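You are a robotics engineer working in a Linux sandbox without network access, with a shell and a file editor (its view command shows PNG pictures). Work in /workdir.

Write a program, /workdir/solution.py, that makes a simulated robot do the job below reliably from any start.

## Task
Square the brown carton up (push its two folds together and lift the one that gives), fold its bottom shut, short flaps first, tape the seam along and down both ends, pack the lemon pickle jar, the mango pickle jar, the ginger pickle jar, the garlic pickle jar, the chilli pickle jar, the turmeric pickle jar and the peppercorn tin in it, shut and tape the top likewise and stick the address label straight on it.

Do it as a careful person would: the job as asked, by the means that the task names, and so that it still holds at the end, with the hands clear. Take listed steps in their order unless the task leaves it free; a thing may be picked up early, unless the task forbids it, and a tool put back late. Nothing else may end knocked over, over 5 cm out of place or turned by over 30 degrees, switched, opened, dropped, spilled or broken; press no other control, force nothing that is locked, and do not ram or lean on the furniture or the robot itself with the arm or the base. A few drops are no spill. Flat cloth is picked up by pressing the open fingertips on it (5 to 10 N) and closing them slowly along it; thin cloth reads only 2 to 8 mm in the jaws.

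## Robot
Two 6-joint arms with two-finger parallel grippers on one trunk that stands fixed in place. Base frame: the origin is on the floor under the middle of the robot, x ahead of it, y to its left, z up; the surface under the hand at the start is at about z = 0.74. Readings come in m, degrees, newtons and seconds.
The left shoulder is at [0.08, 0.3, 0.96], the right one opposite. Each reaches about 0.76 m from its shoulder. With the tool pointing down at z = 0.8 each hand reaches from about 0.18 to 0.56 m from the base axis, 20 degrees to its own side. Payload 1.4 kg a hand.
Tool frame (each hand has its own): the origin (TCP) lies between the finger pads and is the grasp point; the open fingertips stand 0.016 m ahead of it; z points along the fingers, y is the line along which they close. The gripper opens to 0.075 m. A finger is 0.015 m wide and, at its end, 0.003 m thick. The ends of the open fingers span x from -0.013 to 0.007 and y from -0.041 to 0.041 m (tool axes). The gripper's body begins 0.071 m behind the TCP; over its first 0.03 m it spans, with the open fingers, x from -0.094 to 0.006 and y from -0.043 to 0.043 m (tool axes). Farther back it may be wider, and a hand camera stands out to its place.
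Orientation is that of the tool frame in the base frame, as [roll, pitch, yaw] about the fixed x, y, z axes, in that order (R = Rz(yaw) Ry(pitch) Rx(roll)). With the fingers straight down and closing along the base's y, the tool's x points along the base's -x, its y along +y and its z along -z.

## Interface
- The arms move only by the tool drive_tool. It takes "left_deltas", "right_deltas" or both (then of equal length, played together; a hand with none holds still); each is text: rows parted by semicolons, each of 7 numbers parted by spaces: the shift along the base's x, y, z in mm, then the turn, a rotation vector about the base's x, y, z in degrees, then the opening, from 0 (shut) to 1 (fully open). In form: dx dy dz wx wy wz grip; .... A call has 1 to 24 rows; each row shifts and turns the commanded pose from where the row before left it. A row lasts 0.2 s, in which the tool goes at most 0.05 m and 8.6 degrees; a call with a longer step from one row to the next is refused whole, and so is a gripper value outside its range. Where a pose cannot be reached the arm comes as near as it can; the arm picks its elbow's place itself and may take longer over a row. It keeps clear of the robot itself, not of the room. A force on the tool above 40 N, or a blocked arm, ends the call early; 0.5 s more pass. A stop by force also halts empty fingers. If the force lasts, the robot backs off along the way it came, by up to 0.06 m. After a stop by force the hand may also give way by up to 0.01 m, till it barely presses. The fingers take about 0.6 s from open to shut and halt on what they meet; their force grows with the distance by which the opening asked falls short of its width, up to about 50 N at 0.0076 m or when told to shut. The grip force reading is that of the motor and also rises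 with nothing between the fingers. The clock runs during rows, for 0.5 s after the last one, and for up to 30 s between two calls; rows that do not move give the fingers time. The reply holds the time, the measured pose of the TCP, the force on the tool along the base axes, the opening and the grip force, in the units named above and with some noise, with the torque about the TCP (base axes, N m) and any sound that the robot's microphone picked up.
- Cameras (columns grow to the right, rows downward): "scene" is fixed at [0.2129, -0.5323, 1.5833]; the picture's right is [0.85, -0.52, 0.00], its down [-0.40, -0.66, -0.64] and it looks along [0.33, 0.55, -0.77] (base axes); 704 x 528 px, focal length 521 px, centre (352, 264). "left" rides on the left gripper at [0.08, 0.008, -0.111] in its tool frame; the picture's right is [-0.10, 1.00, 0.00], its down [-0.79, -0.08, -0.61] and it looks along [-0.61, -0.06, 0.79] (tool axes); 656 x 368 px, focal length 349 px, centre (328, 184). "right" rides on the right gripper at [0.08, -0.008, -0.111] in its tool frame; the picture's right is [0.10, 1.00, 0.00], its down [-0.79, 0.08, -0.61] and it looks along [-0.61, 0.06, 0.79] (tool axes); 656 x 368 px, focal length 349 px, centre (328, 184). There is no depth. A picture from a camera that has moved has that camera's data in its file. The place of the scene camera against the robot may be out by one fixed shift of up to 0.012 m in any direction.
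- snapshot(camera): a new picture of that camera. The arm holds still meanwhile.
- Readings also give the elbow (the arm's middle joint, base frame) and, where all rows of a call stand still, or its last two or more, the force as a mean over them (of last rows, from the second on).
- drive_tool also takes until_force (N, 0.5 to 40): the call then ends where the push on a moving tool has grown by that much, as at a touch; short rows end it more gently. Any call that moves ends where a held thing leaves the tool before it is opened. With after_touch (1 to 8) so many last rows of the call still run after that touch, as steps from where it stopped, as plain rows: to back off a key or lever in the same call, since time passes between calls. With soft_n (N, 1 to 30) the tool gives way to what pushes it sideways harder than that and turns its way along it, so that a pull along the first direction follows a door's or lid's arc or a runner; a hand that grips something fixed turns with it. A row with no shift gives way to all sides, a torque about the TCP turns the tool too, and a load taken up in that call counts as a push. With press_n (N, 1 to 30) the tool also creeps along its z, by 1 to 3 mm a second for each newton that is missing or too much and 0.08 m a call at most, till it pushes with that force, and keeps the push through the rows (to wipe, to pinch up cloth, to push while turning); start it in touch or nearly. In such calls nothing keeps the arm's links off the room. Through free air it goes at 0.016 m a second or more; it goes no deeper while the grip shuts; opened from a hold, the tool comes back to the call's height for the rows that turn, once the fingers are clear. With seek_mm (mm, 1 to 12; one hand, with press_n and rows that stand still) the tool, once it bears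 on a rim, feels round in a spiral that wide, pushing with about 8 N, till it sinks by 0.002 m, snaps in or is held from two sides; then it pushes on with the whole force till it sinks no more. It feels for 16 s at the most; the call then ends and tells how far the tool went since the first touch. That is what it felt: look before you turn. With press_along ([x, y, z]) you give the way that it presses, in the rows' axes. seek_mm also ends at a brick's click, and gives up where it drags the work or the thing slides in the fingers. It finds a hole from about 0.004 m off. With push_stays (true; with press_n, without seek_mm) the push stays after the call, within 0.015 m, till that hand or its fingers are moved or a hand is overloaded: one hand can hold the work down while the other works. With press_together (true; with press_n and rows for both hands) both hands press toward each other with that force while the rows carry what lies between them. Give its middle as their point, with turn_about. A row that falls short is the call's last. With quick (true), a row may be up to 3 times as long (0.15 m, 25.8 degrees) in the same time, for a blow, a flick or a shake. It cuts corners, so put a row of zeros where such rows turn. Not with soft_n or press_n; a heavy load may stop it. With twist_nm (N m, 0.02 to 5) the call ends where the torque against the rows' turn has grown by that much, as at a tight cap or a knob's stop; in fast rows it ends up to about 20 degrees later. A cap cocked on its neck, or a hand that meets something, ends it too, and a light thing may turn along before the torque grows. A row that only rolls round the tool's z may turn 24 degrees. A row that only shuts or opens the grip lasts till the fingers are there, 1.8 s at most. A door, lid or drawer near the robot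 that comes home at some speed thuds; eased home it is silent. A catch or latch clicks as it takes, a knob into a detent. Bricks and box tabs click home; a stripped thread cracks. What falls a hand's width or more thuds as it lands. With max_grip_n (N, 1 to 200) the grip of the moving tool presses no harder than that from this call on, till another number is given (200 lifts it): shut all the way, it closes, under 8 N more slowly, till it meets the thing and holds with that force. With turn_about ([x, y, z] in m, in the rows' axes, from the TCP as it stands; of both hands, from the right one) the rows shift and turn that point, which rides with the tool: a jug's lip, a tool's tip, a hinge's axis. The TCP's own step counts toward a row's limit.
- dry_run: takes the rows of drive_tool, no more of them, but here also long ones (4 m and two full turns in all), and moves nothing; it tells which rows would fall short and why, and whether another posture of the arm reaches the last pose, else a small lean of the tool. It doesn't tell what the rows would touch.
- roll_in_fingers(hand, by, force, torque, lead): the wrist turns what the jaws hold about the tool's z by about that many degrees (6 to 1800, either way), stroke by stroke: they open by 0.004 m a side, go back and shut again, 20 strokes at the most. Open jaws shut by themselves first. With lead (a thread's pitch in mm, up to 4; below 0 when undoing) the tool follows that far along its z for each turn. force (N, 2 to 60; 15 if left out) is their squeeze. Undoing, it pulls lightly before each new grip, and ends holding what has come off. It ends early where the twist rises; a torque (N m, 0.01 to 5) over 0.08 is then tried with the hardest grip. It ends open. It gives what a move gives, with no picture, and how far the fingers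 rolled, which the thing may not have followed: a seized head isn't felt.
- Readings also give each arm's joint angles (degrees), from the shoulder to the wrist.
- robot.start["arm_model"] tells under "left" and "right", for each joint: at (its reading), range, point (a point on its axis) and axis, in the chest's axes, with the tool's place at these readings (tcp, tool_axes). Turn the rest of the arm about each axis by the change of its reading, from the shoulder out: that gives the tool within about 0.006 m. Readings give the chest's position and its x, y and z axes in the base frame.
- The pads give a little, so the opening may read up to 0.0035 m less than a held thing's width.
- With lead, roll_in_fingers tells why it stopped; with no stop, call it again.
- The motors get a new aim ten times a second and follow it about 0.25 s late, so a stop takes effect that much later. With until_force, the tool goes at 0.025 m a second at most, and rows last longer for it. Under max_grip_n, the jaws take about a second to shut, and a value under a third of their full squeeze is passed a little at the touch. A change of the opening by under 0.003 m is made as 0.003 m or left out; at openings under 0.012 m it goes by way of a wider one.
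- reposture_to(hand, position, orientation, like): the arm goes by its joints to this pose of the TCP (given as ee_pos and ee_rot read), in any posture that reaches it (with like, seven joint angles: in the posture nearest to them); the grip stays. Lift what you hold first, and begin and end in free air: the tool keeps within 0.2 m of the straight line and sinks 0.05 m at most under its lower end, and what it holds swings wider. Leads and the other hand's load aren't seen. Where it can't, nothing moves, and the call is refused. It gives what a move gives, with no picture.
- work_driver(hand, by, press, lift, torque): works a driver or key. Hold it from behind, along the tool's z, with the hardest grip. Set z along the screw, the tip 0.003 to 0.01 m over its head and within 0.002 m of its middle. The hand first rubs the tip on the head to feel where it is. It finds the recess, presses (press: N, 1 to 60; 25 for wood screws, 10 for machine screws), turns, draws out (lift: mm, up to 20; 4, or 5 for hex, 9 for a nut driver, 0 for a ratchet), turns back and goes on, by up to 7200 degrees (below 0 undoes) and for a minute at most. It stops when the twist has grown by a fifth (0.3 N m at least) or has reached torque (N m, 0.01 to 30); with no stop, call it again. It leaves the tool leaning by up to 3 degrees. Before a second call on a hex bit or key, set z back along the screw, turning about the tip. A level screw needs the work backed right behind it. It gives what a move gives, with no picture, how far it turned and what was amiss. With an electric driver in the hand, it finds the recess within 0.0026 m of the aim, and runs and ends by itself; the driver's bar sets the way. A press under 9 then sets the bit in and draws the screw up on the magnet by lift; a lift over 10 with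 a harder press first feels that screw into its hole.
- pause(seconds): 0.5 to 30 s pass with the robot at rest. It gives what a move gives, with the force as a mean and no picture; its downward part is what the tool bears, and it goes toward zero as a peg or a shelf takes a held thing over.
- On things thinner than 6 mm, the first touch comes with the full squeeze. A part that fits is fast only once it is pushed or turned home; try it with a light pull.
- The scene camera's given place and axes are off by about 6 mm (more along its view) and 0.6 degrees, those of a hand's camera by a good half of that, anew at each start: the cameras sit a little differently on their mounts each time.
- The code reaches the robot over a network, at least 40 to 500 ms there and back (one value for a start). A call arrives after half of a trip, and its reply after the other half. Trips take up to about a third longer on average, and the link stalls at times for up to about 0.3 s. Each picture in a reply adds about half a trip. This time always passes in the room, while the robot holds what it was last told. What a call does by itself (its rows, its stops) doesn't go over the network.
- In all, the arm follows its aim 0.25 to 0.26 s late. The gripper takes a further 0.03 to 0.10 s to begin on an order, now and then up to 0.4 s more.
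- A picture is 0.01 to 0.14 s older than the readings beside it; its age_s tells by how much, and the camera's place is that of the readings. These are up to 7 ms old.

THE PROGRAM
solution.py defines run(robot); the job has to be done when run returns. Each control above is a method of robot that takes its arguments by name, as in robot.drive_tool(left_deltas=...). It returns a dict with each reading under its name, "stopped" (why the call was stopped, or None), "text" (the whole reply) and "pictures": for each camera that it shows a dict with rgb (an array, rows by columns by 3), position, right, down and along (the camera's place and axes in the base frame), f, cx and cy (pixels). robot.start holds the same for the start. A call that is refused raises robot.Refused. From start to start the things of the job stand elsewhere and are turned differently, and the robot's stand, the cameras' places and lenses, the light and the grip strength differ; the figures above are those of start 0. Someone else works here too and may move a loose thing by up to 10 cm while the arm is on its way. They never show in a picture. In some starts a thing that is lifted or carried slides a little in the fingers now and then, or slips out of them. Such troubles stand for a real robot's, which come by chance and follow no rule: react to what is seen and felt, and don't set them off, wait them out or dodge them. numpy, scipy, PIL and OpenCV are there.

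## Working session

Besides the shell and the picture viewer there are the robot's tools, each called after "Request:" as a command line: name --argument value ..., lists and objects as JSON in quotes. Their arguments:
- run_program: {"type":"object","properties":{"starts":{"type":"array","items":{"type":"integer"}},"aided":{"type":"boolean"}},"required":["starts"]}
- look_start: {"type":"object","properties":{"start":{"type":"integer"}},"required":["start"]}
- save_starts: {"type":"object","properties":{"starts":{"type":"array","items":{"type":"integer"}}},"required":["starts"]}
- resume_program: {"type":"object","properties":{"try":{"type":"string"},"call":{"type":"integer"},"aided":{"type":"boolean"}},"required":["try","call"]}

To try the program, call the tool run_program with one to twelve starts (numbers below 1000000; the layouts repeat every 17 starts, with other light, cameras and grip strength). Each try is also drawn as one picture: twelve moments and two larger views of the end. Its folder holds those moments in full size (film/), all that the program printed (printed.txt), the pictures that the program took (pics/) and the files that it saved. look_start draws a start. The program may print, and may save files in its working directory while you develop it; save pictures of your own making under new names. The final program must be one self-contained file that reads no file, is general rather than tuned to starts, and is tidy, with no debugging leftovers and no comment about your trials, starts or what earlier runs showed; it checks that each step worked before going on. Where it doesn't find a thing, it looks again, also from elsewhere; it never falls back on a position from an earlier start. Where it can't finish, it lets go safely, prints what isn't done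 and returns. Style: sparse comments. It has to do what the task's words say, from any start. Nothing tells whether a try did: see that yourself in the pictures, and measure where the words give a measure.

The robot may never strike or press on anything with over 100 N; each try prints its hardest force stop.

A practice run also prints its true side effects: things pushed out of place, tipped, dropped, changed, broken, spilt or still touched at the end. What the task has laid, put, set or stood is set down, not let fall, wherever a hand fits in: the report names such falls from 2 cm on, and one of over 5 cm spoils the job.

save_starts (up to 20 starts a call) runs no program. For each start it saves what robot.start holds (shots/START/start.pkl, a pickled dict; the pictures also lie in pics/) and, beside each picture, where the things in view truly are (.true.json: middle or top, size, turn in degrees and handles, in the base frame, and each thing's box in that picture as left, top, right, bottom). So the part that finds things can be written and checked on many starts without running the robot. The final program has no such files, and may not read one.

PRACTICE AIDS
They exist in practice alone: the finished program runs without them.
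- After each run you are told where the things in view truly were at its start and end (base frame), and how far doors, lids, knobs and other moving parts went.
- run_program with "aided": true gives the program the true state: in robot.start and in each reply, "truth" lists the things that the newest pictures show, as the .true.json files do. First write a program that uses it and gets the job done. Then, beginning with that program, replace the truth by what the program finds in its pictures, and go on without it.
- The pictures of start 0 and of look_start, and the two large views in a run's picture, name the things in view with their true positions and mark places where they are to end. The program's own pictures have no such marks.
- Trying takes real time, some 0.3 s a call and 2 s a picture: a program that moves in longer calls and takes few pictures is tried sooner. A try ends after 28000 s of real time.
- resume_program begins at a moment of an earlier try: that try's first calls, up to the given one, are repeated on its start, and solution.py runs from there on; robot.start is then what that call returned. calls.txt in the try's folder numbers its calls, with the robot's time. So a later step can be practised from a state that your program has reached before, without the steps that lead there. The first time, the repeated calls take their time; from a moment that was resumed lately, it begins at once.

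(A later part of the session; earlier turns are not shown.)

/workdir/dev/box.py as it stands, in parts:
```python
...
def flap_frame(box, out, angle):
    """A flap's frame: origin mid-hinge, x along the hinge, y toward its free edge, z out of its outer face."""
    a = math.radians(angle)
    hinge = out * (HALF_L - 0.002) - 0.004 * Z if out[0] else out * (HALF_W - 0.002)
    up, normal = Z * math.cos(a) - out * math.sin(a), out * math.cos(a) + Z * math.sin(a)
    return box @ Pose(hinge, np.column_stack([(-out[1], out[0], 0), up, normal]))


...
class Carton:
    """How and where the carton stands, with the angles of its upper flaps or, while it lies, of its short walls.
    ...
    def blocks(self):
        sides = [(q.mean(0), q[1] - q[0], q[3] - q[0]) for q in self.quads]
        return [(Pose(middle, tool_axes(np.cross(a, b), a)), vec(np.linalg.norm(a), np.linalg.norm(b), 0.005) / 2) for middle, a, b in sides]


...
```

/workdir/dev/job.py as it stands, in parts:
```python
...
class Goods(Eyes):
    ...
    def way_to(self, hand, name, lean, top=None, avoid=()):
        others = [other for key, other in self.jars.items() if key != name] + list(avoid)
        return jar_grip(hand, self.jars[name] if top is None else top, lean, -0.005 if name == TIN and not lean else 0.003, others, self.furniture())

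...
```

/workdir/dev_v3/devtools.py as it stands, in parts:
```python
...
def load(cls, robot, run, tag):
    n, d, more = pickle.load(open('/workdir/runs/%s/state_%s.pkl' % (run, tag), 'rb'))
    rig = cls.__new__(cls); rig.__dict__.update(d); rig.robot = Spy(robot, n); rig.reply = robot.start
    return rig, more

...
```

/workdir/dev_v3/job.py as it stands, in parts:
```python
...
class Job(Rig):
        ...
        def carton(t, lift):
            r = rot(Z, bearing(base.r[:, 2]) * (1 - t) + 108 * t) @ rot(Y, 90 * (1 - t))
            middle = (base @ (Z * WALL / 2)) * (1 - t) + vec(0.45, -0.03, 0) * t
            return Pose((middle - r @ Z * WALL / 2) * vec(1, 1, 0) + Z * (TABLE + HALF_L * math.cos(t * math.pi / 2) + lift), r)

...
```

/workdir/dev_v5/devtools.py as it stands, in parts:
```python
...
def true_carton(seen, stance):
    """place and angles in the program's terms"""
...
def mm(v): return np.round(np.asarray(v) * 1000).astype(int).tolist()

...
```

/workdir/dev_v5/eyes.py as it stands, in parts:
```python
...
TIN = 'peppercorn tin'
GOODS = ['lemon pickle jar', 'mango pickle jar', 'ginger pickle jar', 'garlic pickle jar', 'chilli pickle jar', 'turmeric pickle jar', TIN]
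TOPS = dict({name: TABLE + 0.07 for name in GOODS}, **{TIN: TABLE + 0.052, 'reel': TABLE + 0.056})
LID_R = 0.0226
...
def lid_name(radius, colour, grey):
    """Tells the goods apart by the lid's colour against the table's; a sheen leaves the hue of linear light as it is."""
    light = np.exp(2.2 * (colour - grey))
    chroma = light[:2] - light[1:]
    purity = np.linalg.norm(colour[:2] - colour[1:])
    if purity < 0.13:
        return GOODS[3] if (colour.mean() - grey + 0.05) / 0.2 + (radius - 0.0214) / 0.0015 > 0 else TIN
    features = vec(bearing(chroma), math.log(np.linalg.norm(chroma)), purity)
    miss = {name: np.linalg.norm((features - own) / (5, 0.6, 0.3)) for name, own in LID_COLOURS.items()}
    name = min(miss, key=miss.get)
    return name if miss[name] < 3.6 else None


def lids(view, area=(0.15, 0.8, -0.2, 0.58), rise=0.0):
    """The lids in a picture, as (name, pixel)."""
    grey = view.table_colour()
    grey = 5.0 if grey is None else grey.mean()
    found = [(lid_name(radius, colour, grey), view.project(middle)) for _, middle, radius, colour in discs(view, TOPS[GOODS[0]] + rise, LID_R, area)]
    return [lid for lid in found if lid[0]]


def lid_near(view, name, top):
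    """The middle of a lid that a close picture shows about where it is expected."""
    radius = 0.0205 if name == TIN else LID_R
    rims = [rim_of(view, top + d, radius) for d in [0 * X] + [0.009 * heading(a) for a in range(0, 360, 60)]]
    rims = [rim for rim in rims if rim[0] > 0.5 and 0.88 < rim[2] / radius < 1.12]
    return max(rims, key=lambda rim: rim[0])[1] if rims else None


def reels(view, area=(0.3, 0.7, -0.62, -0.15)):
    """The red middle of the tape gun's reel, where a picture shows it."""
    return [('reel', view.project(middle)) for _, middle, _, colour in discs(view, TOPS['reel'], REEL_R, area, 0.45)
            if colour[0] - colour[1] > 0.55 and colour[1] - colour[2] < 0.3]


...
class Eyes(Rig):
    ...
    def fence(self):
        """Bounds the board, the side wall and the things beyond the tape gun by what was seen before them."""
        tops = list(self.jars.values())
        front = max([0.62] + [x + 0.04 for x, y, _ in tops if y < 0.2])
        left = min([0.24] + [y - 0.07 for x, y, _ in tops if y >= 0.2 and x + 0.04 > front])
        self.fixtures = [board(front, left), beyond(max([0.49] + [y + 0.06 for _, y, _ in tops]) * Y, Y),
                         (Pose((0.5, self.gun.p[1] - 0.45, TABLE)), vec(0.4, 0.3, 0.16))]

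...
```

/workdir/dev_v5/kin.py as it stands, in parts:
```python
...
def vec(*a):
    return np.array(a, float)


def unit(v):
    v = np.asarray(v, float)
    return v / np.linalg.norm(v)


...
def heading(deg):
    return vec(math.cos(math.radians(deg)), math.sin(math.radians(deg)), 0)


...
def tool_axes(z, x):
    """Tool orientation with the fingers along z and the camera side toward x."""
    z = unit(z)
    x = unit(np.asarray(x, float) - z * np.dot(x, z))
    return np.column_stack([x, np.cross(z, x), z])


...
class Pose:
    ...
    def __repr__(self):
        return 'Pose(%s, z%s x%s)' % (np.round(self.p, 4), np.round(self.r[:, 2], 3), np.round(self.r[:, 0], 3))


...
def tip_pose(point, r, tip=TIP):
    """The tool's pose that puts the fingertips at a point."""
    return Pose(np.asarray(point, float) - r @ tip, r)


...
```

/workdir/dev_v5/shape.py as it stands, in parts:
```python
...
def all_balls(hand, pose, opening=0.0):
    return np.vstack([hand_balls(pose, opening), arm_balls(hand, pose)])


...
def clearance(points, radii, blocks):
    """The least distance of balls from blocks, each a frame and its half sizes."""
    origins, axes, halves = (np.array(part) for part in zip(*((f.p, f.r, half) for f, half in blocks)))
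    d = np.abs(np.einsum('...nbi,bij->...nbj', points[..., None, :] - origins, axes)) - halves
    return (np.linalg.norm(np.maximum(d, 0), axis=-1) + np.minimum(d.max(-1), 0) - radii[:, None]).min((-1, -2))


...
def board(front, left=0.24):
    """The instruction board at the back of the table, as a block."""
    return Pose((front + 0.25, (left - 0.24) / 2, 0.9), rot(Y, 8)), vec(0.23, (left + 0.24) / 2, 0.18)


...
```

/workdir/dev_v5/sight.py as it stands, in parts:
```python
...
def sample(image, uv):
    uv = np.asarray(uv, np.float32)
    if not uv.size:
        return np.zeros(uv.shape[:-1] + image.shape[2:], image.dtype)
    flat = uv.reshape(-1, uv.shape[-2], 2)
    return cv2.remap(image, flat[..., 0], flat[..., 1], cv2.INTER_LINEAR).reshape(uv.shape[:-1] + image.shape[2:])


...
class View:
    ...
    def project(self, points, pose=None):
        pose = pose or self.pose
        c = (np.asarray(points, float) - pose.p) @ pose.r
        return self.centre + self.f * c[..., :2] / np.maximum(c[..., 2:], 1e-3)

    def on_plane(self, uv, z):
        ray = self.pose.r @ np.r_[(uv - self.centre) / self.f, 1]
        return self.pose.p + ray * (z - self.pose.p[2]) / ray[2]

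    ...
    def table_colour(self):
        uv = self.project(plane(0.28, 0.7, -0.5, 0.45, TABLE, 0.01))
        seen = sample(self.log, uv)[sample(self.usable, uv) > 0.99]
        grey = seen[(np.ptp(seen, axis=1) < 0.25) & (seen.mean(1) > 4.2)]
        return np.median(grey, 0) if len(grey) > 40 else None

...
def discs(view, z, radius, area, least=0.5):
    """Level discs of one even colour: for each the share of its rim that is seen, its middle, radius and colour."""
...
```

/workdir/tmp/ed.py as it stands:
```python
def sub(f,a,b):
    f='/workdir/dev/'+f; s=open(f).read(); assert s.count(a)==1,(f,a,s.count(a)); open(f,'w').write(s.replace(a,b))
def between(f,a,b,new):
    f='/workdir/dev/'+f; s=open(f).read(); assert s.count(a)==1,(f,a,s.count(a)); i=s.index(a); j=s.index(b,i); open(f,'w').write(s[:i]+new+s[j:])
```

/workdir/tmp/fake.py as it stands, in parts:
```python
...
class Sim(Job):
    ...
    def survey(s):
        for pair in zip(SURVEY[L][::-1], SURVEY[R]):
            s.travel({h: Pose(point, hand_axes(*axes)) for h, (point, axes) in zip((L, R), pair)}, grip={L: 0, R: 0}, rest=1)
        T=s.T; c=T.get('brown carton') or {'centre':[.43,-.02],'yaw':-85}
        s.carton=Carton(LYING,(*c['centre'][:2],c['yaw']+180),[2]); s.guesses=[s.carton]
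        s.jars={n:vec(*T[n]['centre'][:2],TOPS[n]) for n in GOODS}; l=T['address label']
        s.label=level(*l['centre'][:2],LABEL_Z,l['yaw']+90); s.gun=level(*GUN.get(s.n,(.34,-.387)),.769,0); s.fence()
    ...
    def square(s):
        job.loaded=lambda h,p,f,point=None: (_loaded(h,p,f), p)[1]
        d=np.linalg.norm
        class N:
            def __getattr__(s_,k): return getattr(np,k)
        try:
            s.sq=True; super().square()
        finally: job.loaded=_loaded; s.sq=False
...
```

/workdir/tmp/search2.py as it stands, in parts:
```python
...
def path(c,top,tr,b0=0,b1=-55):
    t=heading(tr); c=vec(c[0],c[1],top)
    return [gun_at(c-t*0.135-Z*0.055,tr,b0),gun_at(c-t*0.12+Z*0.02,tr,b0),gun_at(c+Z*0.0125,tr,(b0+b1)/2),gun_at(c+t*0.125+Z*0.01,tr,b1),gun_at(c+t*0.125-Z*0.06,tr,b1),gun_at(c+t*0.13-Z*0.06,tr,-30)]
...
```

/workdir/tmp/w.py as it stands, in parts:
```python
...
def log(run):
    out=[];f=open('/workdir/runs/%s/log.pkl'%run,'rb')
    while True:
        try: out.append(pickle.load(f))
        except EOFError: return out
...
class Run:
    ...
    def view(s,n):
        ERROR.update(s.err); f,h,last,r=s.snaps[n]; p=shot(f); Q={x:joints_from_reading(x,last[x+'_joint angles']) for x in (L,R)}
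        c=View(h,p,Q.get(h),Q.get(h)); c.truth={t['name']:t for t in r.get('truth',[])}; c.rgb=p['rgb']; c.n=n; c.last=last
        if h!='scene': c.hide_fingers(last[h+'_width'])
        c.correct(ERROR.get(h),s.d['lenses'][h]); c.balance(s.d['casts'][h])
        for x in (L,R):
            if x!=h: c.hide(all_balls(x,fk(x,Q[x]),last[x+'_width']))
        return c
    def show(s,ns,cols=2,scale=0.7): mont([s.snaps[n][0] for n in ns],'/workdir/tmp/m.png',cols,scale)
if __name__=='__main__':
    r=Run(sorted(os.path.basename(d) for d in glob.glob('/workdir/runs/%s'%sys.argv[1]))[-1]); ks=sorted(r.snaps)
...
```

```bash
cd /workdir/tmp; cat > pk.py <<'E'
from w import *
run=sys.argv[1]; lg=log(run); T={}; k=0
for n,name,a,r in lg:
    for t in r.get('truth',[]): T[t['name']]=t
    if name=='snapshot' and a['camera']=='scene' and n>int(sys.argv[2]):
        c=true_carton(T,UPRIGHT)
        if c is None: continue
        f=Carton(UPRIGHT,c[:3]).frame
        print(n,mm(c[:2]),'%.0f'%c[2],' '.join('%s%s/%.0f'%(g[:2],mm((f.inv()@vec(*T[g]['centre']))[:2]-s[:2]),T[g]['tilt']) for g,s in zip(GOODS,SLOTS) if np.linalg.norm((f.inv()@vec(*T[g]['centre']))[:2])<.11))
E
python pk.py 093_start6 305; sed -n '/^#31[5-9]/,/^#32[6]/p;/^#36[0-9]/p' ../runs/093_start6/moves.txt | cut -c1-150; python w.py 093_start6 2 0.8 331 357 376 372
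```

```text
312 [410, -22] 116 
329 [415, 8] 157 le[49, 12]/0
332 [415, 8] 157 le[49, 11]/0
335 [376, 36] 141 le[-1, 1]/0
338 [376, 36] 141 le[-1, 1]/0
355 [376, 36] 141 le[-1, 1]/0 ma[8, 0]/0
374 [376, 36] 141 le[-1, 1]/0 ma[8, 0]/0 gi[21, -1]/8
393 [376, 36] 141 le[-1, 1]/0 ma[8, 0]/0 gi[21, -1]/8 ga[7, 3]/0
411 [376, 36] 141 le[-1, 1]/0 ma[8, 0]/0 gi[21, -1]/8 ga[7, 3]/0 ch[8, -4]/0
429 [376, 36] 141 le[-1, 1]/0 ma[8, 0]/0 gi[21, -1]/8 ga[7, 3]/0 ch[8, -4]/0 tu[5, 5]/0
446 [376, 36] 141 le[-1, 1]/0 ma[8, 0]/0 gi[21, -1]/8 ga[7, 3]/0 ch[8, -4]/0 tu[5, 5]/0
449 [376, 36] 141 le[-1, 1]/0 ma[8, 0]/0 gi[21, -1]/8 ga[7, 3]/0 ch[8, -4]/0 tu[5, 5]/0
465 [376, 36] 141 le[-1, 1]/0 ma[8, 0]/0 gi[25, -1]/90 ga[-3, -6]/0 ch[8, -4]/0 tu[-11, 1]/15 pe[-9, 4]/22
#315 l tip[261, 236, 834] miss[0, 1, 1] F[0, 0, 2] w75
#316 l tip[263, 231, 791] miss[1, 1, 1] F[0, 1, 3] w75
#317 l tip[263, 231, 791] miss[1, 1, 1] F[0, 1, 3] w46
#318 l tip[264, 231, 881] miss[4, 0, 5] F[0, 0, -4] w46
#319 l tip[430, -5, 982] miss[2, -2, 9] F[2, -1, -1] w46
#320 l tip[428, -4, 891] miss[4, -3, 10] F[0, 0, 0] w46
#321 l tip[435, -11, 871] miss[6, -3, 12] F[-5, 3, -2] w46
#322 l tip[440, -14, 881] miss[6, -2, 12] F[-3, 2, -2] w46
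#323 l tip[444, -17, 809] miss[2, 1, 1] F[0, 0, 1] w46
#324 l tip[445, -18, 809] miss[1, 2, 1] F[-1, 0, 2] w57
#325 l tip[433, -7, 940] miss[0, 1, 1] F[0, 1, -2] w57
#326 l tip[266, 296, 1088] miss[-3, 1, 2] F[0, 2, -1] w0 r tip[408, -391, 1088] miss[2, -1, 3] F[2, -1, 2] w0
#360 l tip[554, 313, 790] miss[1, 1, 4] F[-1, 0, 2] w75
#361 l tip[553, 314, 787] miss[1, 1, 6] F[2, -1, 2] w46
#362 l tip[555, 314, 880] miss[2, 1, 12] F[2, -1, -3] w46
#363 l tip[376, 3, 977] miss[0, -5, 10] F[5, -2, 0] w46
#364 l tip[377, 1, 890] miss[-1, -2, 7] F[3, -2, 0] w46
#365 l tip[372, -13, 872] miss[0, -3, 7] F[1, 0, 0] w46
#366 l tip[371, -16, 877] miss[0, -3, 8] F[-2, 3, -3] w46
#367 l tip[372, -16, 879] miss[0, -2, 8] F[-6, 5, -4] w46
#368 l tip[369, -15, 799] miss[3, -4, 6] F[2, -1, 3] w46
#369 l tip[369, -14, 799] miss[3, -4, 6] F[-1, 1, 1] w57
[331, 357, 376, 372]
```

View /workdir/tmp/m.png

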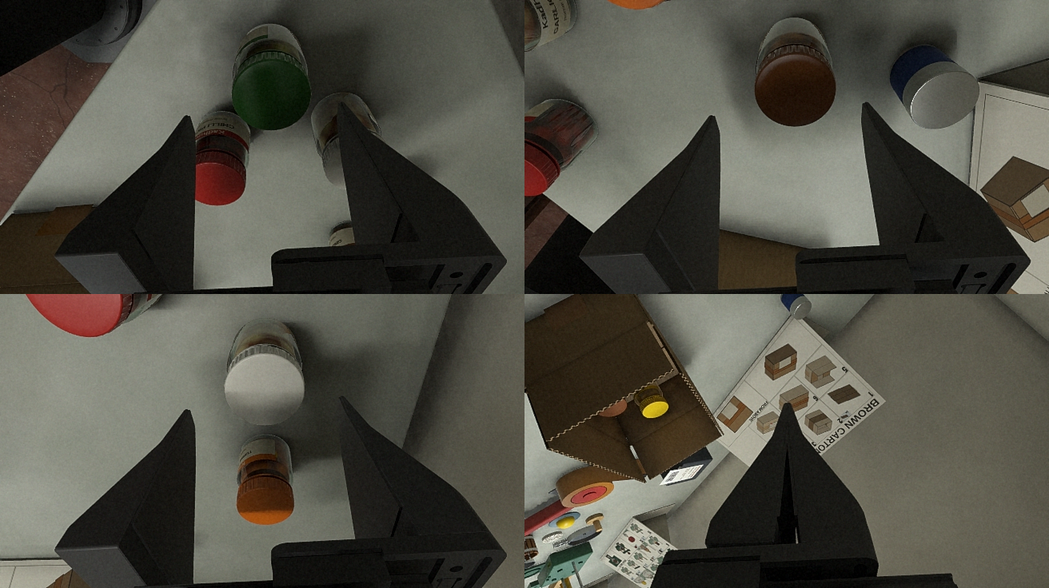

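```bash
cd /workdir/tmp; sed -n '/^#30[2-9]/p' ../runs/093_start6/moves.txt | cut -c1-150; grep -h "carton" ../runs/093_start*/notes.txt | grep ERR | cut -c1-140 | tail -45
```

```text
#302 l tip[387, 23, 931] miss[0, -2, 3] F[-6, 5, -2] w60
#303 l tip[379, 26, 879] miss[1, -2, 5] F[6, -3, 0] w60
#304 l tip[379, 25, 879] miss[0, -1, 5] F[4, -2, 0] w2
#305 l tip[290, 112, 879] miss[-1, 3, 0] F[4, -4, 1] w2
#306 l tip[289, 113, 879] miss[-1, 4, 0] F[2, -3, 1] w2
#307 l tip[288, 112, 883] miss[0, 1, 1] F[-2, 1, -2] w38
#308 l tip[289, 112, 942] miss[0, 1, 2] F[0, 0, -2] w38
#309 l tip[264, 296, 1088] miss[-1, 2, 2] F[0, -2, 4] w0 r tip[409, -391, 1088] miss[1, -1, 3] F[1, 0, 1] w0
#19 carton lying [398, 10] [102.   1.] share 0.98 ERR [-3, -4] 0.3 true [2.]
#53 carton lying [399, 32] [102.   1.] share 0.97 ERR [1, -3] -1.4 true [2.]
#19 carton lying [447, -54] [97.  1.] share 0.97 ERR [-2, 0] 0.5 true [2.]
#19 carton lying [427, 59] [92.  2.] share 0.98 ERR [-3, 0] -0.2 true [2.]
#81 carton lying [427, 86] [92.  2.] share 0.99 ERR [-2, -1] 0.2 true [2.]
#111 carton lying [427, 98] [91. 91.] share 0.97 ERR [-3, 2] 0.4 true [91.]
#123 carton bottom up [399, -83] [134.   6.  -7.   0.   3.] share 0.95 ERR [-13, 5] 4.3 true [-0. -0.  0. -5.]
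#133 carton bottom up [441, -70] [139.   5. -34.   0.   4.] share 0.96 ERR [-4, 1] 1.6 true [ 0. -0.  0. nan]
#19 carton lying [486, 29] [90.  1.] share 0.98 ERR [1, -1] -0.1 true [2.]
#81 carton lying [488, 45] [90.  2.] share 0.99 ERR [3, -2] -0.4 true [2.]
#111 carton lying [488, 53] [86. 91.] share 0.96 ERR [1, 3] -0.8 true [91.]
#123 carton bottom up [420, -94] [132.   0.  14.  -2.  -4.] share 0.93 ERR [-2, -1] 1.2 true [-0. -0.  0. -2.]
#134 carton bottom up [438, -82] [134.  -2.  14.  -2.  -4.] share 0.94 ERR [-1, 0] -1.0 true [-1. -0.  0. nan]
#155 carton bottom up [395, -100] [158.  15.  31. -11.  -7.] share 0.92 ERR [-10, 3] 1.1 true [ 10.  26.  -3. -12.]
#19 carton lying [362, 53] [123.   1.] share 0.99 ERR [-3, 0] -0.3 true [2.]
#65 carton lying [363, 54] [123.   2.] share 0.98 ERR [-2, 1] 0.3 true [2.]
#95 carton lying [378, 63] [122.  85.] share 0.96 ERR [-7, 8] -0.9 true [89.]
#107 carton bottom up [396, -77] [136.   6.  -7.   0.  -2.] share 0.85 ERR [-7, 3] 2.8 true [ 1.  0.  0. nan]
#118 carton bottom up [440, -68] [140.   6.  -6.  -1.  -4.] share 0.85 ERR [-5, 1] 1.0 true [ 1.  0.  0. nan]
#19 carton lying [433, 31] [90.  1.] share 0.97 ERR [-2, 1] 0.2 true [2.]
#80 carton lying [433, 52] [91.  1.] share 0.98 ERR [-2, 3] 0.9 true [2.]
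#118 carton lying [429, 53] [89. 91.] share 0.92 ERR [-3, 7] 1.1 true [91.]
#131 carton bottom up [411, -75] [135.   5.  18.   0. -11.] share 0.94 ERR [-4, 2] 1.8 true [-0.  0.  1. -4.]
#142 carton bottom up [437, -76] [136.   1.  19.   8.  -8.] share 0.94 ERR [-5, 2] 0.7 true [-1.  0.  1. -4.]
#162 carton bottom up [438, -77] [136.  90.  90.  -2.  -9.] share 0.95 ERR [-3, 3] -0.1 true [100. 101.  -1.  nan]
#207 carton bottom up [434, -76] [135.  90.  90.  52.  52.] share 0.93 ERR [-5, 5] 0.7 true [91. 93. 50. 50.]
#272 carton bottom up [437, -80] [136.  84.  90.  96.  98.] share 0.95 ERR [-5, 3] 1.6 true [nan 93. 90. 90.]
#286 carton on end [426, -39] [146.   2.  -1.   1.  -1.] share 0.89 ERR [-2, 12] -0.3 true [nan  1.  1. nan]
#301 carton upright [464, -44] [141.   5.  12.   2.  11.] share 0.95 ERR [-2, 8] -0.0 true [ 1.  1. -0. nan]
#312 carton upright [372, 42] [141.   3.   6.   2.   8.] share 0.96 ERR [-4, 5] -0.0 true [-1.  1. -0.  0.]
#329 carton upright [370, 43] [140.   5.   6.   2.   8.] share 0.95 ERR [-6, 7] -0.8 true [-1. -1. -0.  0.]
#355 carton upright [370, 43] [140.   5.   6.   2.   9.] share 0.95 ERR [-6, 7] -0.6 true [-1. -1. -0.  0.]
#374 carton upright [371, 41] [140.   4.   6.   1.   9.] share 0.95 ERR [-5, 4] -1.7 true [-1. nan -0.  0.]
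#393 carton upright [371, 42] [140.   3.   7.   1.   8.] share 0.94 ERR [-5, 4] -1.5 true [-1. nan -0.  0.]
#411 carton upright [371, 40] [140.   3.   6.   1.   8.] share 0.94 ERR [-4, 2] -1.5 true [-1. nan -0.  0.]
#429 carton upright [371, 40] [140.   3.   7.   1.   7.] share 0.94 ERR [-5, 4] -1.6 true [-1. -1. -0.  0.]
```

```bash
cd /workdir/tmp; cp -r ../dev ../dev_v6; grep lid ../runs/093_start12/notes.txt | head -12 | cut -c1-100; cat > t12.py <<'E'
from fake import *
import kin
n,d,err=pickle.load(open('/workdir/runs/093_start12/state_1.pkl','rb'))
s=Sim(12); s.survey(); s.jars=dict(d['jars']); s.carton=d['carton']; s.gun=d['gun']; s.label=d['label']; s.fence(); print({k[:2]:np.round(v[:2],3) for k,v in s.jars.items()}, s.carton.place)
put=s.put
def p2(hand,name,path,top,height): print('put',hand,name,top[:2]); put(hand,name,path,top,height)
s.put=p2
try: s.square()
except Trouble as e: print(e)
print(s.moves)
print({k[:2]:[round(s.way_to(h,k,l)[0],2) for h in (L,R) for l in LEANS] for k in s.jars})
E
OMP_NUM_THREADS=1 python t12.py 2>&1 | cut -c1-900 | tail -30
```

```text
#22 lid turmer lean 46 was [0, 1] now [-2, 3]
#36 lid garlic lean 26 was [-1, 1] now [0, 2]
#50 lid lemon  lean 0 was [-2, 2] now [1, 3]
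#64 lid chilli lean 26 was [-3, 1] now [-1, 2]
#78 lid ginger lean 0 was [-2, 2] now [0, 2]
#92 lid chilli lean 0 was [-3, 1] now [0, 2]
#106 lid chilli lean 0 was [3, 4] now [0, 3]
#120 lid chilli lean 0 was [0, 3] now [0, 3]
#134 lid chilli lean 0 was [-4, 7] now [0, 2]
#148 lid chilli lean 0 was [-3, 3] now [-1, 3]
#161 lid chilli lean 0 was [-2, 5] now [0, 2]
#175 lid chilli lean 0 was [-2, 3] now [-1, 2]
{'le': array([0.314, 0.13 ]), 'ma': array([0.463, 0.354]), 'gi': array([0.499, 0.267]), 'ga': array([0.565, 0.154]), 'ch': array([0.619, 0.282]), 'tu': array([0.674, 0.081]), 'pe': array([ 0.744, -0.141])} [ 0.447 -0.054 97.452]
put left turmeric pickle jar [0.475 0.44 ]
put left garlic pickle jar [0.395 0.4  ]
put left lemon pickle jar [0.315 0.42 ]
put left chilli pickle jar [0.415 0.28 ]
put left ginger pickle jar [0.335 0.34 ]
put left chilli pickle jar [0.515 0.28 ]
put left chilli pickle jar [0.415 0.28 ]
put left chilli pickle jar [0.515 0.28 ]
put left chilli pickle jar [0.415 0.28 ]
put left chilli pickle jar [0.515 0.28 ]
put left chilli pickle jar [0.415 0.28 ]
put left chilli pickle jar [0.515 0.28 ]
put left chilli pickle jar [0.415 0.28 ]
put left chilli pickle jar [0.515 0.28 ]
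put left chilli pickle jar [0.415 0.28 ]
put left chilli pickle jar [0.515 0.28 ]
put left chilli pickle jar [0.415 0.28 ]
put left chilli pickle jar [0.515 0.28 ]
put left chilli pickle jar [0.415 0.28 ]
put left chilli pickle jar [0.515 0.28 ]
the goods stay in the way
['tu46', 'ga26', 'le0', 'ch26', 'gi0', 'ch0', 'ch0', 'ch0', 'ch0', 'ch0', 'ch0', 'ch0', 'ch0', 'ch0', 'ch0', 'ch0', 'ch0', 'ch0', 'ch0', 'ch0']
{'ma': [1.0, 1.0, 1.0, 1.0, np.float64(0.77), np.float64(0.78), -1.0, -1.0, -1.0, -1.0, -1.0, -1.0], 'pe': [-1.0, -1.0, -1.0, -1.0, -1.0, -1.0, -1.0, -1.0, -1.0, -1.0, -1.0, -1.0], 'tu': [np.float64(-0.33), np.float64(-0.55), np.float64(-0.57), np.float64(0.08), np.float64(0.97), np.float64(0.89), -1.0, -1.0, -1.0, -1.0, -1.0, -1.0], 'ga': [0.99, 1.0, 1.0, 1.0, 1.0, np.float64(0.83), -1.0, -1.0, -1.0, -1.0, -1.0, -1.0], 'le': [np.float64(0.84), np.float64(0.31), np.float64(0.67), np.float64(0.94), np.float64(0.94), np.float64(0.76), -1.0, -1.0, -1.0, -1.0, -1.0, -1.0], 'gi': [0.99, 0.99, 0.98, np.float64(0.98), 0.98, 0.98, -1.0, -1.0, -1.0, -1.0, -1.0, -1.0], 'ch': [0.98, 1.0, 1.0, 1.0, 1.0, 0.98, -1.0, -1.0, -1.0, -1.0, -1.0, -1.0]}
```

```bash
cd /workdir/tmp; cat > t12b.py <<'E'
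from w import *
r=Run(sys.argv[1]); ks=sorted(r.snaps)[:11]
for n in ks:
    v=r.view(n); grey=v.table_colour(); grey=5.0 if grey is None else grey.mean()
    out=[]
    for sh,m,rad,col in discs(v,TOPS[GOODS[0]],LID_R,(0.15, 0.8, -0.2, 0.58)):
        nm=lid_name(rad,col,grey)
        if nm in (TIN,GOODS[3],None): out.append('%s%s r%.1f s%.2f b%.2f'%(nm and nm[:3],mm(m[:2]),rad*1e3,sh,col.mean()-grey))
    print(n,v.name,out)
print({n:t['centre'] for n,t in v.truth.items() if 'tin' in n or 'garl' in n})
r.show(ks[:10:2]+ks[10:],3,0.6)
E
python t12b.py 093_start12
```

```text
4 left []
5 right ['gar[567, 153] r23.5 s1.00 b0.32']
7 left []
8 right []
11 left ['gar[566, 155] r23.3 s1.00 b0.28']
12 right []
14 left ['gar[566, 156] r23.1 s1.00 b0.27', 'gar[432, 140] r19.8 s0.97 b0.44']
15 right []
17 left []
18 right []
19 scene []
{'garlic pickle jar': [0.566, 0.153, 0.775], 'peppercorn tin': [0.433, 0.132, 0.766]}
```

View /workdir/tmp/m.png

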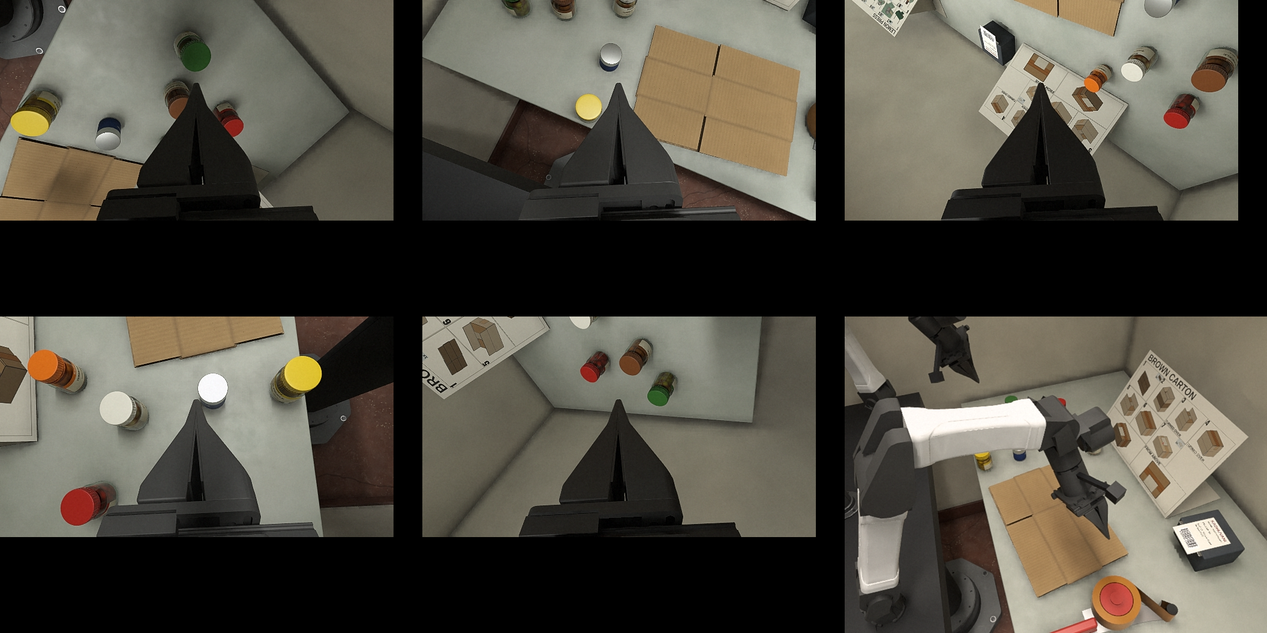

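```bash
cd /workdir; ls runs | awk -F_ '$1>=78' | tr '\n' ' '; cd tmp; cat > tin.py <<'E'
from w import *
from multiprocessing import Pool
def one(run):
    try: r=Run(run)
    except Exception as e: return []
    if 'lenses' not in r.d or r.log[0][0]>1: return []
    T={}; out=[]
    for n,name,a,rep in r.log[:40]:
        for t in rep.get('truth',[]): T.setdefault(t['name'],t)
    if TIN not in T: return []
    for n in sorted(r.snaps)[:11]:
        if n>20: break
        v=r.view(n); grey=v.table_colour(); grey=5.0 if grey is None else grey.mean()
        top=vec(*T[TIN]['centre'][:2],TOPS[TIN]); uv=v.project(top); ring=v.project(top+0.02*np.array([heading(a) for a in range(0,360,30)]))
        vis=sample(v.usable,ring[None]).mean()*(((top-v.pose.p)@v.pose.r[:,2])>0)
        ds=[(v.project(m),rad,sh,col-grey) for sh,m,rad,col in discs(v,TOPS[GOODS[0]],LID_R,(0.15, 0.8, -0.2, 0.58)) if np.linalg.norm(col[:2]-col[1:])<.13]
        out.append((run,n,v.name,vis,uv,v.project(vec(*T[GOODS[3]]['centre'][:2],TOPS[GOODS[3]])),ds))
    return out
if __name__=='__main__':
    runs=[os.path.basename(d) for d in sorted(glob.glob('/workdir/runs/0[789]*'))]
    seen={}
    for x in runs:
        if os.path.exists('/workdir/runs/%s/state_1.pkl'%x): seen[x.split('_')[1]]=x
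    with Pool(2) as p: res=sum(p.map(one,list(seen.values())),[])
    pickle.dump(res,open('tin.pkl','wb')); print(sorted({r[0] for r in res}))
    for kind in ('tin','gar','false'):
        print(kind,sorted((round(rad*1e3,1),round(float(c.mean()),2),round(float(sh),2)) for run,n,h,vis,uv,g,ds in res for p,rad,sh,c in ds if ('tin' if np.linalg.norm(p-uv)<10 else 'gar' if np.linalg.norm(p-g)<10 else 'false')==kind).__repr__().replace('np.float64',''))
    print('visible',sum(r[3]>.8 for r in res))
E
OMP_NUM_THREADS=1 python tin.py | cut -c1-1800
```

```text
078_start17 079_start18 079_start22 079_start28 079_start31 079_start33 080_start0 080_start13 080_start16 080_start3 080_start7 080_start9 081_start0 081_start13 081_start16 081_start3 081_start7 081_start9 082_start6 083_start0 083_start13 083_start16 083_start3 084_start16 085_start16 086_start16 087_start0 087_start13 087_start16 087_start3 088_start16 089_start16 090_start16 091_start16 092_start6 093_start0 093_start12 093_start13 093_start16 093_start3 093_start6 ['081_start7', '081_start9', '093_start0', '093_start12', '093_start13', '093_start16', '093_start3', '093_start6']
tin [((18.9), -0.48, 0.6), ((19.0), -0.39, 0.75), ((19.1), -0.42, 0.7), ((19.5), -0.39, 0.82), ((19.6), -0.4, 0.6), ((19.7), -0.46, 0.67), ((19.8), -0.55, 0.68), ((19.8), 0.44, 0.97), ((19.9), -0.51, 0.68), ((19.9), -0.27, 0.7), ((20.1), -0.56, 0.68), ((20.2), -0.37, 0.63), ((20.2), -0.28, 0.6), ((20.3), -0.48, 0.67), ((20.3), -0.43, 0.72), ((20.3), -0.35, 0.68), ((20.3), -0.22, 0.63), ((20.4), -0.45, 0.67), ((20.4), -0.36, 0.62), ((20.4), -0.36, 0.68), ((20.4), -0.34, 0.6), ((20.4), -0.31, 0.7), ((20.4), -0.18, 0.63), ((20.5), -0.41, 0.67), ((20.5), -0.33, 0.58), ((21.1), -0.34, 0.73), ((21.9), -0.34, 0.55)]
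gar [((23.1), -0.0, 0.88), ((23.1), 0.14, 1.0), ((23.1), 0.26, 0.98), ((23.1), 0.27, 1.0), ((23.1), 0.34, 0.55), ((23.1), 0.48, 0.98), ((23.2), 0.04, 0.62), ((23.2), 0.3, 1.0), ((23.2), 0.61, 1.0), ((23.3), 0.21, 1.0), ((23.3), 0.27, 0.98), ((23.3), 0.28, 1.0), ((23.3), 0.29, 0.98), ((23.3), 0.36, 1.0), ((23.4), 0.17, 1.0), ((23.4), 0.17, 1.0), ((23.4), 0.2, 1.0), ((23.4), 0.33, 1.0), ((23.5), 0.15, 0.52), ((23.5), 0.24, 0.88), ((23.5), 0.28, 0.55), ((23.5), 0.3, 1.0), ((23.5), 0.32, 1.0), ((23.5), 0.36, 1.0), ((23.7), 0.25, 0.98), ((23.7), 0.33, 1.0), ((23.7), 0.41, 0.55), ((23.9), 0.32, 1.0)]
false []
visible 30
```

```bash
cd /workdir/tmp; cat > e1.py <<'E'
from ed import *
sub('eyes.py',"return GOODS[3] if (colour.mean() - grey + 0.05) / 0.2 + (radius - 0.0214) / 0.0015 > 0 else TIN","return GOODS[3] if min((colour.mean() - grey + 0.05) / 0.2, 0.6) + (radius - 0.0216) / 0.001 > 0 else TIN")
between('eyes.py','def lids(view','def lid_near','''def lids(view, area=(0.15, 0.8, -0.2, 0.58), rise=0.0):
    """The lids in a picture, as (name, pixel)."""
    grey = view.table_colour()
    grey = 5.0 if grey is None else grey.mean()
    found = [(lid_name(radius, colour, grey), share, middle) for share, middle, radius, colour in discs(view, TOPS[GOODS[0]] + rise, LID_R, area)]
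    return [(name, view.project(middle)) for name, share, middle in found if name and (name != TIN or share > 0.9)] + tins(view, area, rise)


def tins(view, area, rise):
    """The tin's lid mirrors the room, so it is found by the blue wall under it."""
    count, _, sizes, middles = cv2.connectedComponentsWithStats(((view.red + view.yellow < -0.4) * (view.usable > 0.99)).astype(np.uint8))
    for k in sorted(range(1, count), key=lambda k: -sizes[k, cv2.CC_STAT_AREA])[:4]:
        wall = view.on_plane(middles[k], TOPS[TIN] + rise - 0.03)
        if sizes[k, cv2.CC_STAT_AREA] > 20 and area[0] < wall[0] < area[1] and area[2] < wall[1] < area[3]:
            top = lid_near(view, TIN, wall + 0.03 * Z + 0.016 * unit((wall - view.pose.p) * vec(1, 1, 0)))
            if top is not None:
                return [(TIN, view.project(top))]
    return []


''')
E
python e1.py; cat > tin2.py <<'E'
from w import *
from multiprocessing import Pool
import kin
def one(run):
    r=Run(run); T={}; out=[]
    for n,name,a,rep in r.log[:40]:
        for t in rep.get('truth',[]): T.setdefault(t['name'],t)
    for n in sorted(r.snaps)[:11]:
        v=r.view(n); top=vec(*T[TIN]['centre'][:2],TOPS[TIN]); ring=v.project(top+0.02*np.array([heading(a) for a in range(0,360,30)]))
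        vis=sample(v.usable,ring[None]).mean()*(((top-v.pose.p)@v.pose.r[:,2])>0)
        f=[mm((v.on_plane(uv,TOPS[TIN])-top)[:2]) for nm,uv in lids(v) if nm==TIN]
        if f or vis>.8: out.append('%d%s:%s'%(n,v.name[0],f))
    return run,' '.join(out)
if __name__=='__main__':
    with Pool(2) as p:
        for x in p.map(one,['081_start7', '081_start9', '093_start0', '093_start12', '093_start13', '093_start16', '093_start3', '093_start6']): print(*x)
E
OMP_NUM_THREADS=1 python tin2.py
```

```text
081_start7 7l:[[1, -1]] 8r:[[0, -4]] 11l:[[4, -3]] 15r:[[-2, 2]] 19s:[[-9, -13]]
081_start9 7l:[[-2, -4]] 8r:[[-1, -4]] 11l:[[2, -3]] 15r:[[-5, -6]] 19s:[[-4, -3]]
093_start0 5r:[[1, -4]] 7l:[[-4, -4]] 11l:[[0, -2]] 14l:[[-1, -1]]
093_start12 4l:[[-1, 3]] 5r:[[0, 0]] 7l:[[-3, -1]] 14l:[[-1, 2]]
093_start13 5r:[[0, -2]] 11l:[] 14l:[[-2, 3]] 15r:[[-8, -4]]
093_start16 8r:[[0, -3]] 11l:[[2, -2]] 15r:[[-1, -4]]
093_start3 5r:[[-3, -3]] 11l:[[1, 1]] 14l:[[1, 2]] 17l:[[1, 0]] 19s:[[0, 0]]
093_start6 5r:[[-2, 1]] 11l:[[0, 5]] 17l:[[-1, 2]]
```

```bash
cd /workdir/tmp; cat > sb.py <<'E'
from w import *
ERROR.update({L:AS_READ,R:AS_READ})
for place in [BOTTOM_WORK,(0.447,-0.075,138),(0.423,-0.085,128),(0.445,-0.09,128),(0.425,-0.07,138)]:
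  c=Carton(BOTTOM_UP,place); box=c.frame
  for out in ENDS:
    res=[]
    for h in (L,R):
      for cam in (1,-1):
        for sk in (-20,0,20):
            ps=[]
            for a,back in ((0,.05),(0,0),(20,0),(40,0),(55,0),(50,.05)):
                al=out[0]*cam*X
                pinch=tip_pose(0.03*al+(0.045+back)*Y, tool_axes(rot(Z,sk)@-Y,al))
                ps.append(flap_frame(box,out,a)@pinch)
            m=min(ik(h,p)[1] for p in ps)
            if m>0:
                b=np.vstack([all_balls(h,p,.004) for p in ps[1:-1]]); blocks=[k for i,k in enumerate(c.blocks) if i in (5,7,3 if out[0]>0 else 1)]
                res.append('%s cam%d sk%d m%.0f c%.0f t%.0f'%(h[0],cam,sk,m,1e3*clearance(b[:,:3],b[:,3],blocks),1e3*clearance(b[:,:3],b[:,3],[TRUNK,board(.62)])))
    print(place,out[0],res)
E
python sb.py
```

```text
(0.435, -0.08, 133) 1.0 ['r cam1 sk-20 m9 c2 t91']
(0.435, -0.08, 133) -1.0 ['r cam1 sk20 m11 c2 t94']
(0.447, -0.075, 138) 1.0 []
(0.447, -0.075, 138) -1.0 ['r cam1 sk20 m3 c2 t89']
(0.423, -0.085, 128) 1.0 ['r cam1 sk-20 m20 c2 t95']
(0.423, -0.085, 128) -1.0 ['r cam1 sk20 m15 c2 t98']
(0.445, -0.09, 128) 1.0 ['r cam1 sk-20 m15 c2 t92']
(0.445, -0.09, 128) -1.0 ['r cam1 sk20 m12 c2 t95']
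(0.425, -0.07, 138) 1.0 ['r cam1 sk-20 m4 c2 t89']
(0.425, -0.07, 138) -1.0 ['r cam1 sk20 m9 c2 t93']
```

```bash
cd /workdir/tmp; cat > sb.py <<'E'
from w import *
ERROR.update({L:AS_READ,R:AS_READ})
for sk in (20,28,35,42):
 for off,dep in ((.03,.045),(.045,.05),(.03,.055),(.045,.058)):
  res=[]
  for out in ENDS:
    m=c_=99
    for place in [BOTTOM_WORK,(0.447,-0.075,138),(0.423,-0.085,128),(0.445,-0.09,128),(0.425,-0.07,138)]:
        c=Carton(BOTTOM_UP,place); box=c.frame; ps=[]
        for a,back in ((0,.05),(0,0),(20,0),(40,0),(58,0),(50,.05)):
            al=out[0]*X
            ps.append(flap_frame(box,out,a)@tip_pose(off*al+(dep+back)*Y, tool_axes(al*math.tan(math.radians(sk))-Y,al)))
        m=min(m,min(ik(R,p)[1] for p in ps))
        b=np.vstack([all_balls(R,p,w) for p,w in zip(ps[1:-1],(.04,.004,.004,.004))]); blocks=[k for i,k in enumerate(c.blocks) if i in (5,7,3 if out[0]>0 else 1)]
        c_=min(c_,1e3*clearance(b[:,:3],b[:,3],blocks))
    res.append('m%.0f c%.0f'%(m,c_))
  print(sk,off,dep,res)
E
python sb.py
```

```text
20 0.03 0.045 ['m-50 c-42', 'm-55 c-23']
20 0.045 0.05 ['m-51 c-40', 'm-50 c-25']
20 0.03 0.055 ['m-51 c-40', 'm-57 c-26']
20 0.045 0.058 ['m-51 c-37', 'm-52 c-27']
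28 0.03 0.045 ['m-53 c-40', 'm-63 c-35']
28 0.045 0.05 ['m-54 c-37', 'm-58 c-37']
28 0.03 0.055 ['m-54 c-37', 'm-65 c-37']
28 0.045 0.058 ['m-55 c-35', 'm-60 c-38']
35 0.03 0.045 ['m-57 c-41', 'm-70 c-40']
35 0.045 0.05 ['m-57 c-41', 'm-64 c-39']
35 0.03 0.055 ['m-59 c-41', 'm-72 c-39']
35 0.045 0.058 ['m-57 c-38', 'm-66 c-40']
42 0.03 0.045 ['m-61 c-41', 'm-75 c-42']
42 0.045 0.05 ['m-60 c-39', 'm-70 c-42']
42 0.03 0.055 ['m-63 c-39', 'm-77 c-41']
42 0.045 0.058 ['m-60 c-40', 'm-71 c-42']
```

```bash
cd /workdir/tmp; sed -i 's/tool_axes(al\*math.tan/tool_axes(-al*math.tan/; s/((.03,.045),(.045,.05),(.03,.055),(.045,.058))/((.03,.045),(.01,.045),(.0,.052),(.02,.052),(-.02,.052))/' sb.py; python sb.py
```

```text
20 0.03 0.045 ['m-3 c-12', 'm3 c-1']
20 0.01 0.045 ['m-5 c-10', 'm-7 c-5']
20 0.0 0.052 ['m-12 c-5', 'm-9 c-2']
20 0.02 0.052 ['m-7 c-7', 'm-8 c-6']
20 -0.02 0.052 ['m-19 c-4', 'm-16 c-1']
28 0.03 0.045 ['m15 c-12', 'm17 c-12']
28 0.01 0.045 ['m15 c-6', 'm11 c-6']
28 0.0 0.052 ['m12 c-10', 'm6 c-10']
28 0.02 0.052 ['m12 c-6', 'm12 c-6']
28 -0.02 0.052 ['m11 c-9', 'm-1 c-9']
35 0.03 0.045 ['m24 c-25', 'm30 c-25']
35 0.01 0.045 ['m25 c-15', 'm24 c-15']
35 0.0 0.052 ['m25 c-10', 'm19 c-10']
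35 0.02 0.052 ['m24 c-15', 'm25 c-15']
35 -0.02 0.052 ['m25 c-2', 'm12 c-2']
42 0.03 0.045 ['m24 c-33', 'm35 c-33']
42 0.01 0.045 ['m25 c-22', 'm37 c-22']
42 0.0 0.052 ['m25 c-17', 'm32 c-17']
42 0.02 0.052 ['m24 c-28', 'm37 c-28']
42 -0.02 0.052 ['m26 c-16', 'm26 c-16']
```

```bash
cd /workdir/tmp; sed -i 's/((.03,.045),(.01,.045),(.0,.052),(.02,.052),(-.02,.052))/((-.02,.055),(-.03,.055),(-.04,.055),(-.05,.055))/; s/for sk in (20,28,35,42)/for sk in (32,36,40,45)/; s/(58,0)/(55,0)/' sb.py; python sb.py
```

```text
32 -0.02 0.055 ['m21 c-3', 'm6 c-3']
32 -0.03 0.055 ['m18 c-8', 'm2 c-8']
32 -0.04 0.055 ['m15 c-5', 'm-1 c-5']
32 -0.05 0.055 ['m11 c-15', 'm-4 c-15']
36 -0.02 0.055 ['m28 c-3', 'm13 c-3']
36 -0.03 0.055 ['m28 c-8', 'm10 c-8']
36 -0.04 0.055 ['m25 c-3', 'm7 c-3']
36 -0.05 0.055 ['m22 c-11', 'm4 c-11']
40 -0.02 0.055 ['m28 c-9', 'm21 c-9']
40 -0.03 0.055 ['m28 c-3', 'm18 c-3']
40 -0.04 0.055 ['m29 c-8', 'm15 c-8']
40 -0.05 0.055 ['m29 c-7', 'm12 c-7']
45 -0.02 0.055 ['m29 c-8', 'm31 c-8']
45 -0.03 0.055 ['m29 c-7', 'm28 c-7']
45 -0.04 0.055 ['m30 c-7', 'm25 c-7']
45 -0.05 0.055 ['m30 c-4', 'm22 c-4']
```

```bash
cd /workdir/tmp; cat > sb2.py <<'E'
from w import *
ERROR.update({L:AS_READ,R:AS_READ})
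c=Carton(BOTTOM_UP,BOTTOM_WORK); box=c.frame
for sk,off,dep in ((38,-.03,.055),(30,0,.055),(30,.02,.055),(34,-.01,.055)):
 for out in ENDS[:1]:
  for a in (0,20,35,45,55):
    al=out[0]*X; p=flap_frame(box,out,a)@tip_pose(off*al+dep*Y, tool_axes(-al*math.tan(math.radians(sk))-Y,al)); b=all_balls(R,p,.004 if a else .04); o=[]
    for i in (3,5,7):
        d=[clearance(x[None,:3],x[3:],[c.blocks[i]]) for x in b]; k=int(np.argmin(d)); o.append('%d:%.0f(%d)'%(i,1e3*d[k],k-len(b)))
    print(sk,off,a,o)
E
python sb2.py
```

```text
38 -0.03 0 ['3:178(-52)', '5:16(-12)', '7:44(-65)']
38 -0.03 20 ['3:129(-26)', '5:14(-12)', '7:44(-45)']
38 -0.03 35 ['3:84(-20)', '5:9(-13)', '7:44(-65)']
38 -0.03 45 ['3:51(-2)', '5:-4(-13)', '7:36(-47)']
38 -0.03 55 ['3:12(-2)', '5:-5(-13)', '7:33(-47)']
30 0 0 ['3:179(-52)', '5:42(-56)', '7:74(-65)']
30 0 20 ['3:129(-26)', '5:36(-52)', '7:70(-53)']
30 0 35 ['3:84(-20)', '5:20(-26)', '7:58(-47)']
30 0 45 ['3:53(-2)', '5:15(-14)', '7:50(-20)']
30 0 55 ['3:13(-2)', '5:-5(-14)', '7:47(-20)']
30 0.02 0 ['3:179(-52)', '5:25(-56)', '7:93(-53)']
30 0.02 20 ['3:129(-26)', '5:20(-56)', '7:87(-47)']
30 0.02 35 ['3:84(-20)', '5:5(-26)', '7:76(-47)']
30 0.02 45 ['3:53(-2)', '5:-4(-26)', '7:70(-20)']
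30 0.02 55 ['3:13(-2)', '5:-4(-26)', '7:67(-20)']
34 -0.01 0 ['3:179(-52)', '5:35(-12)', '7:64(-65)']
34 -0.01 20 ['3:129(-26)', '5:32(-12)', '7:64(-65)']
34 -0.01 35 ['3:84(-20)', '5:22(-13)', '7:56(-47)']
34 -0.01 45 ['3:52(-2)', '5:11(-14)', '7:48(-47)']
34 -0.01 55 ['3:13(-2)', '5:-9(-14)', '7:45(-47)']
```

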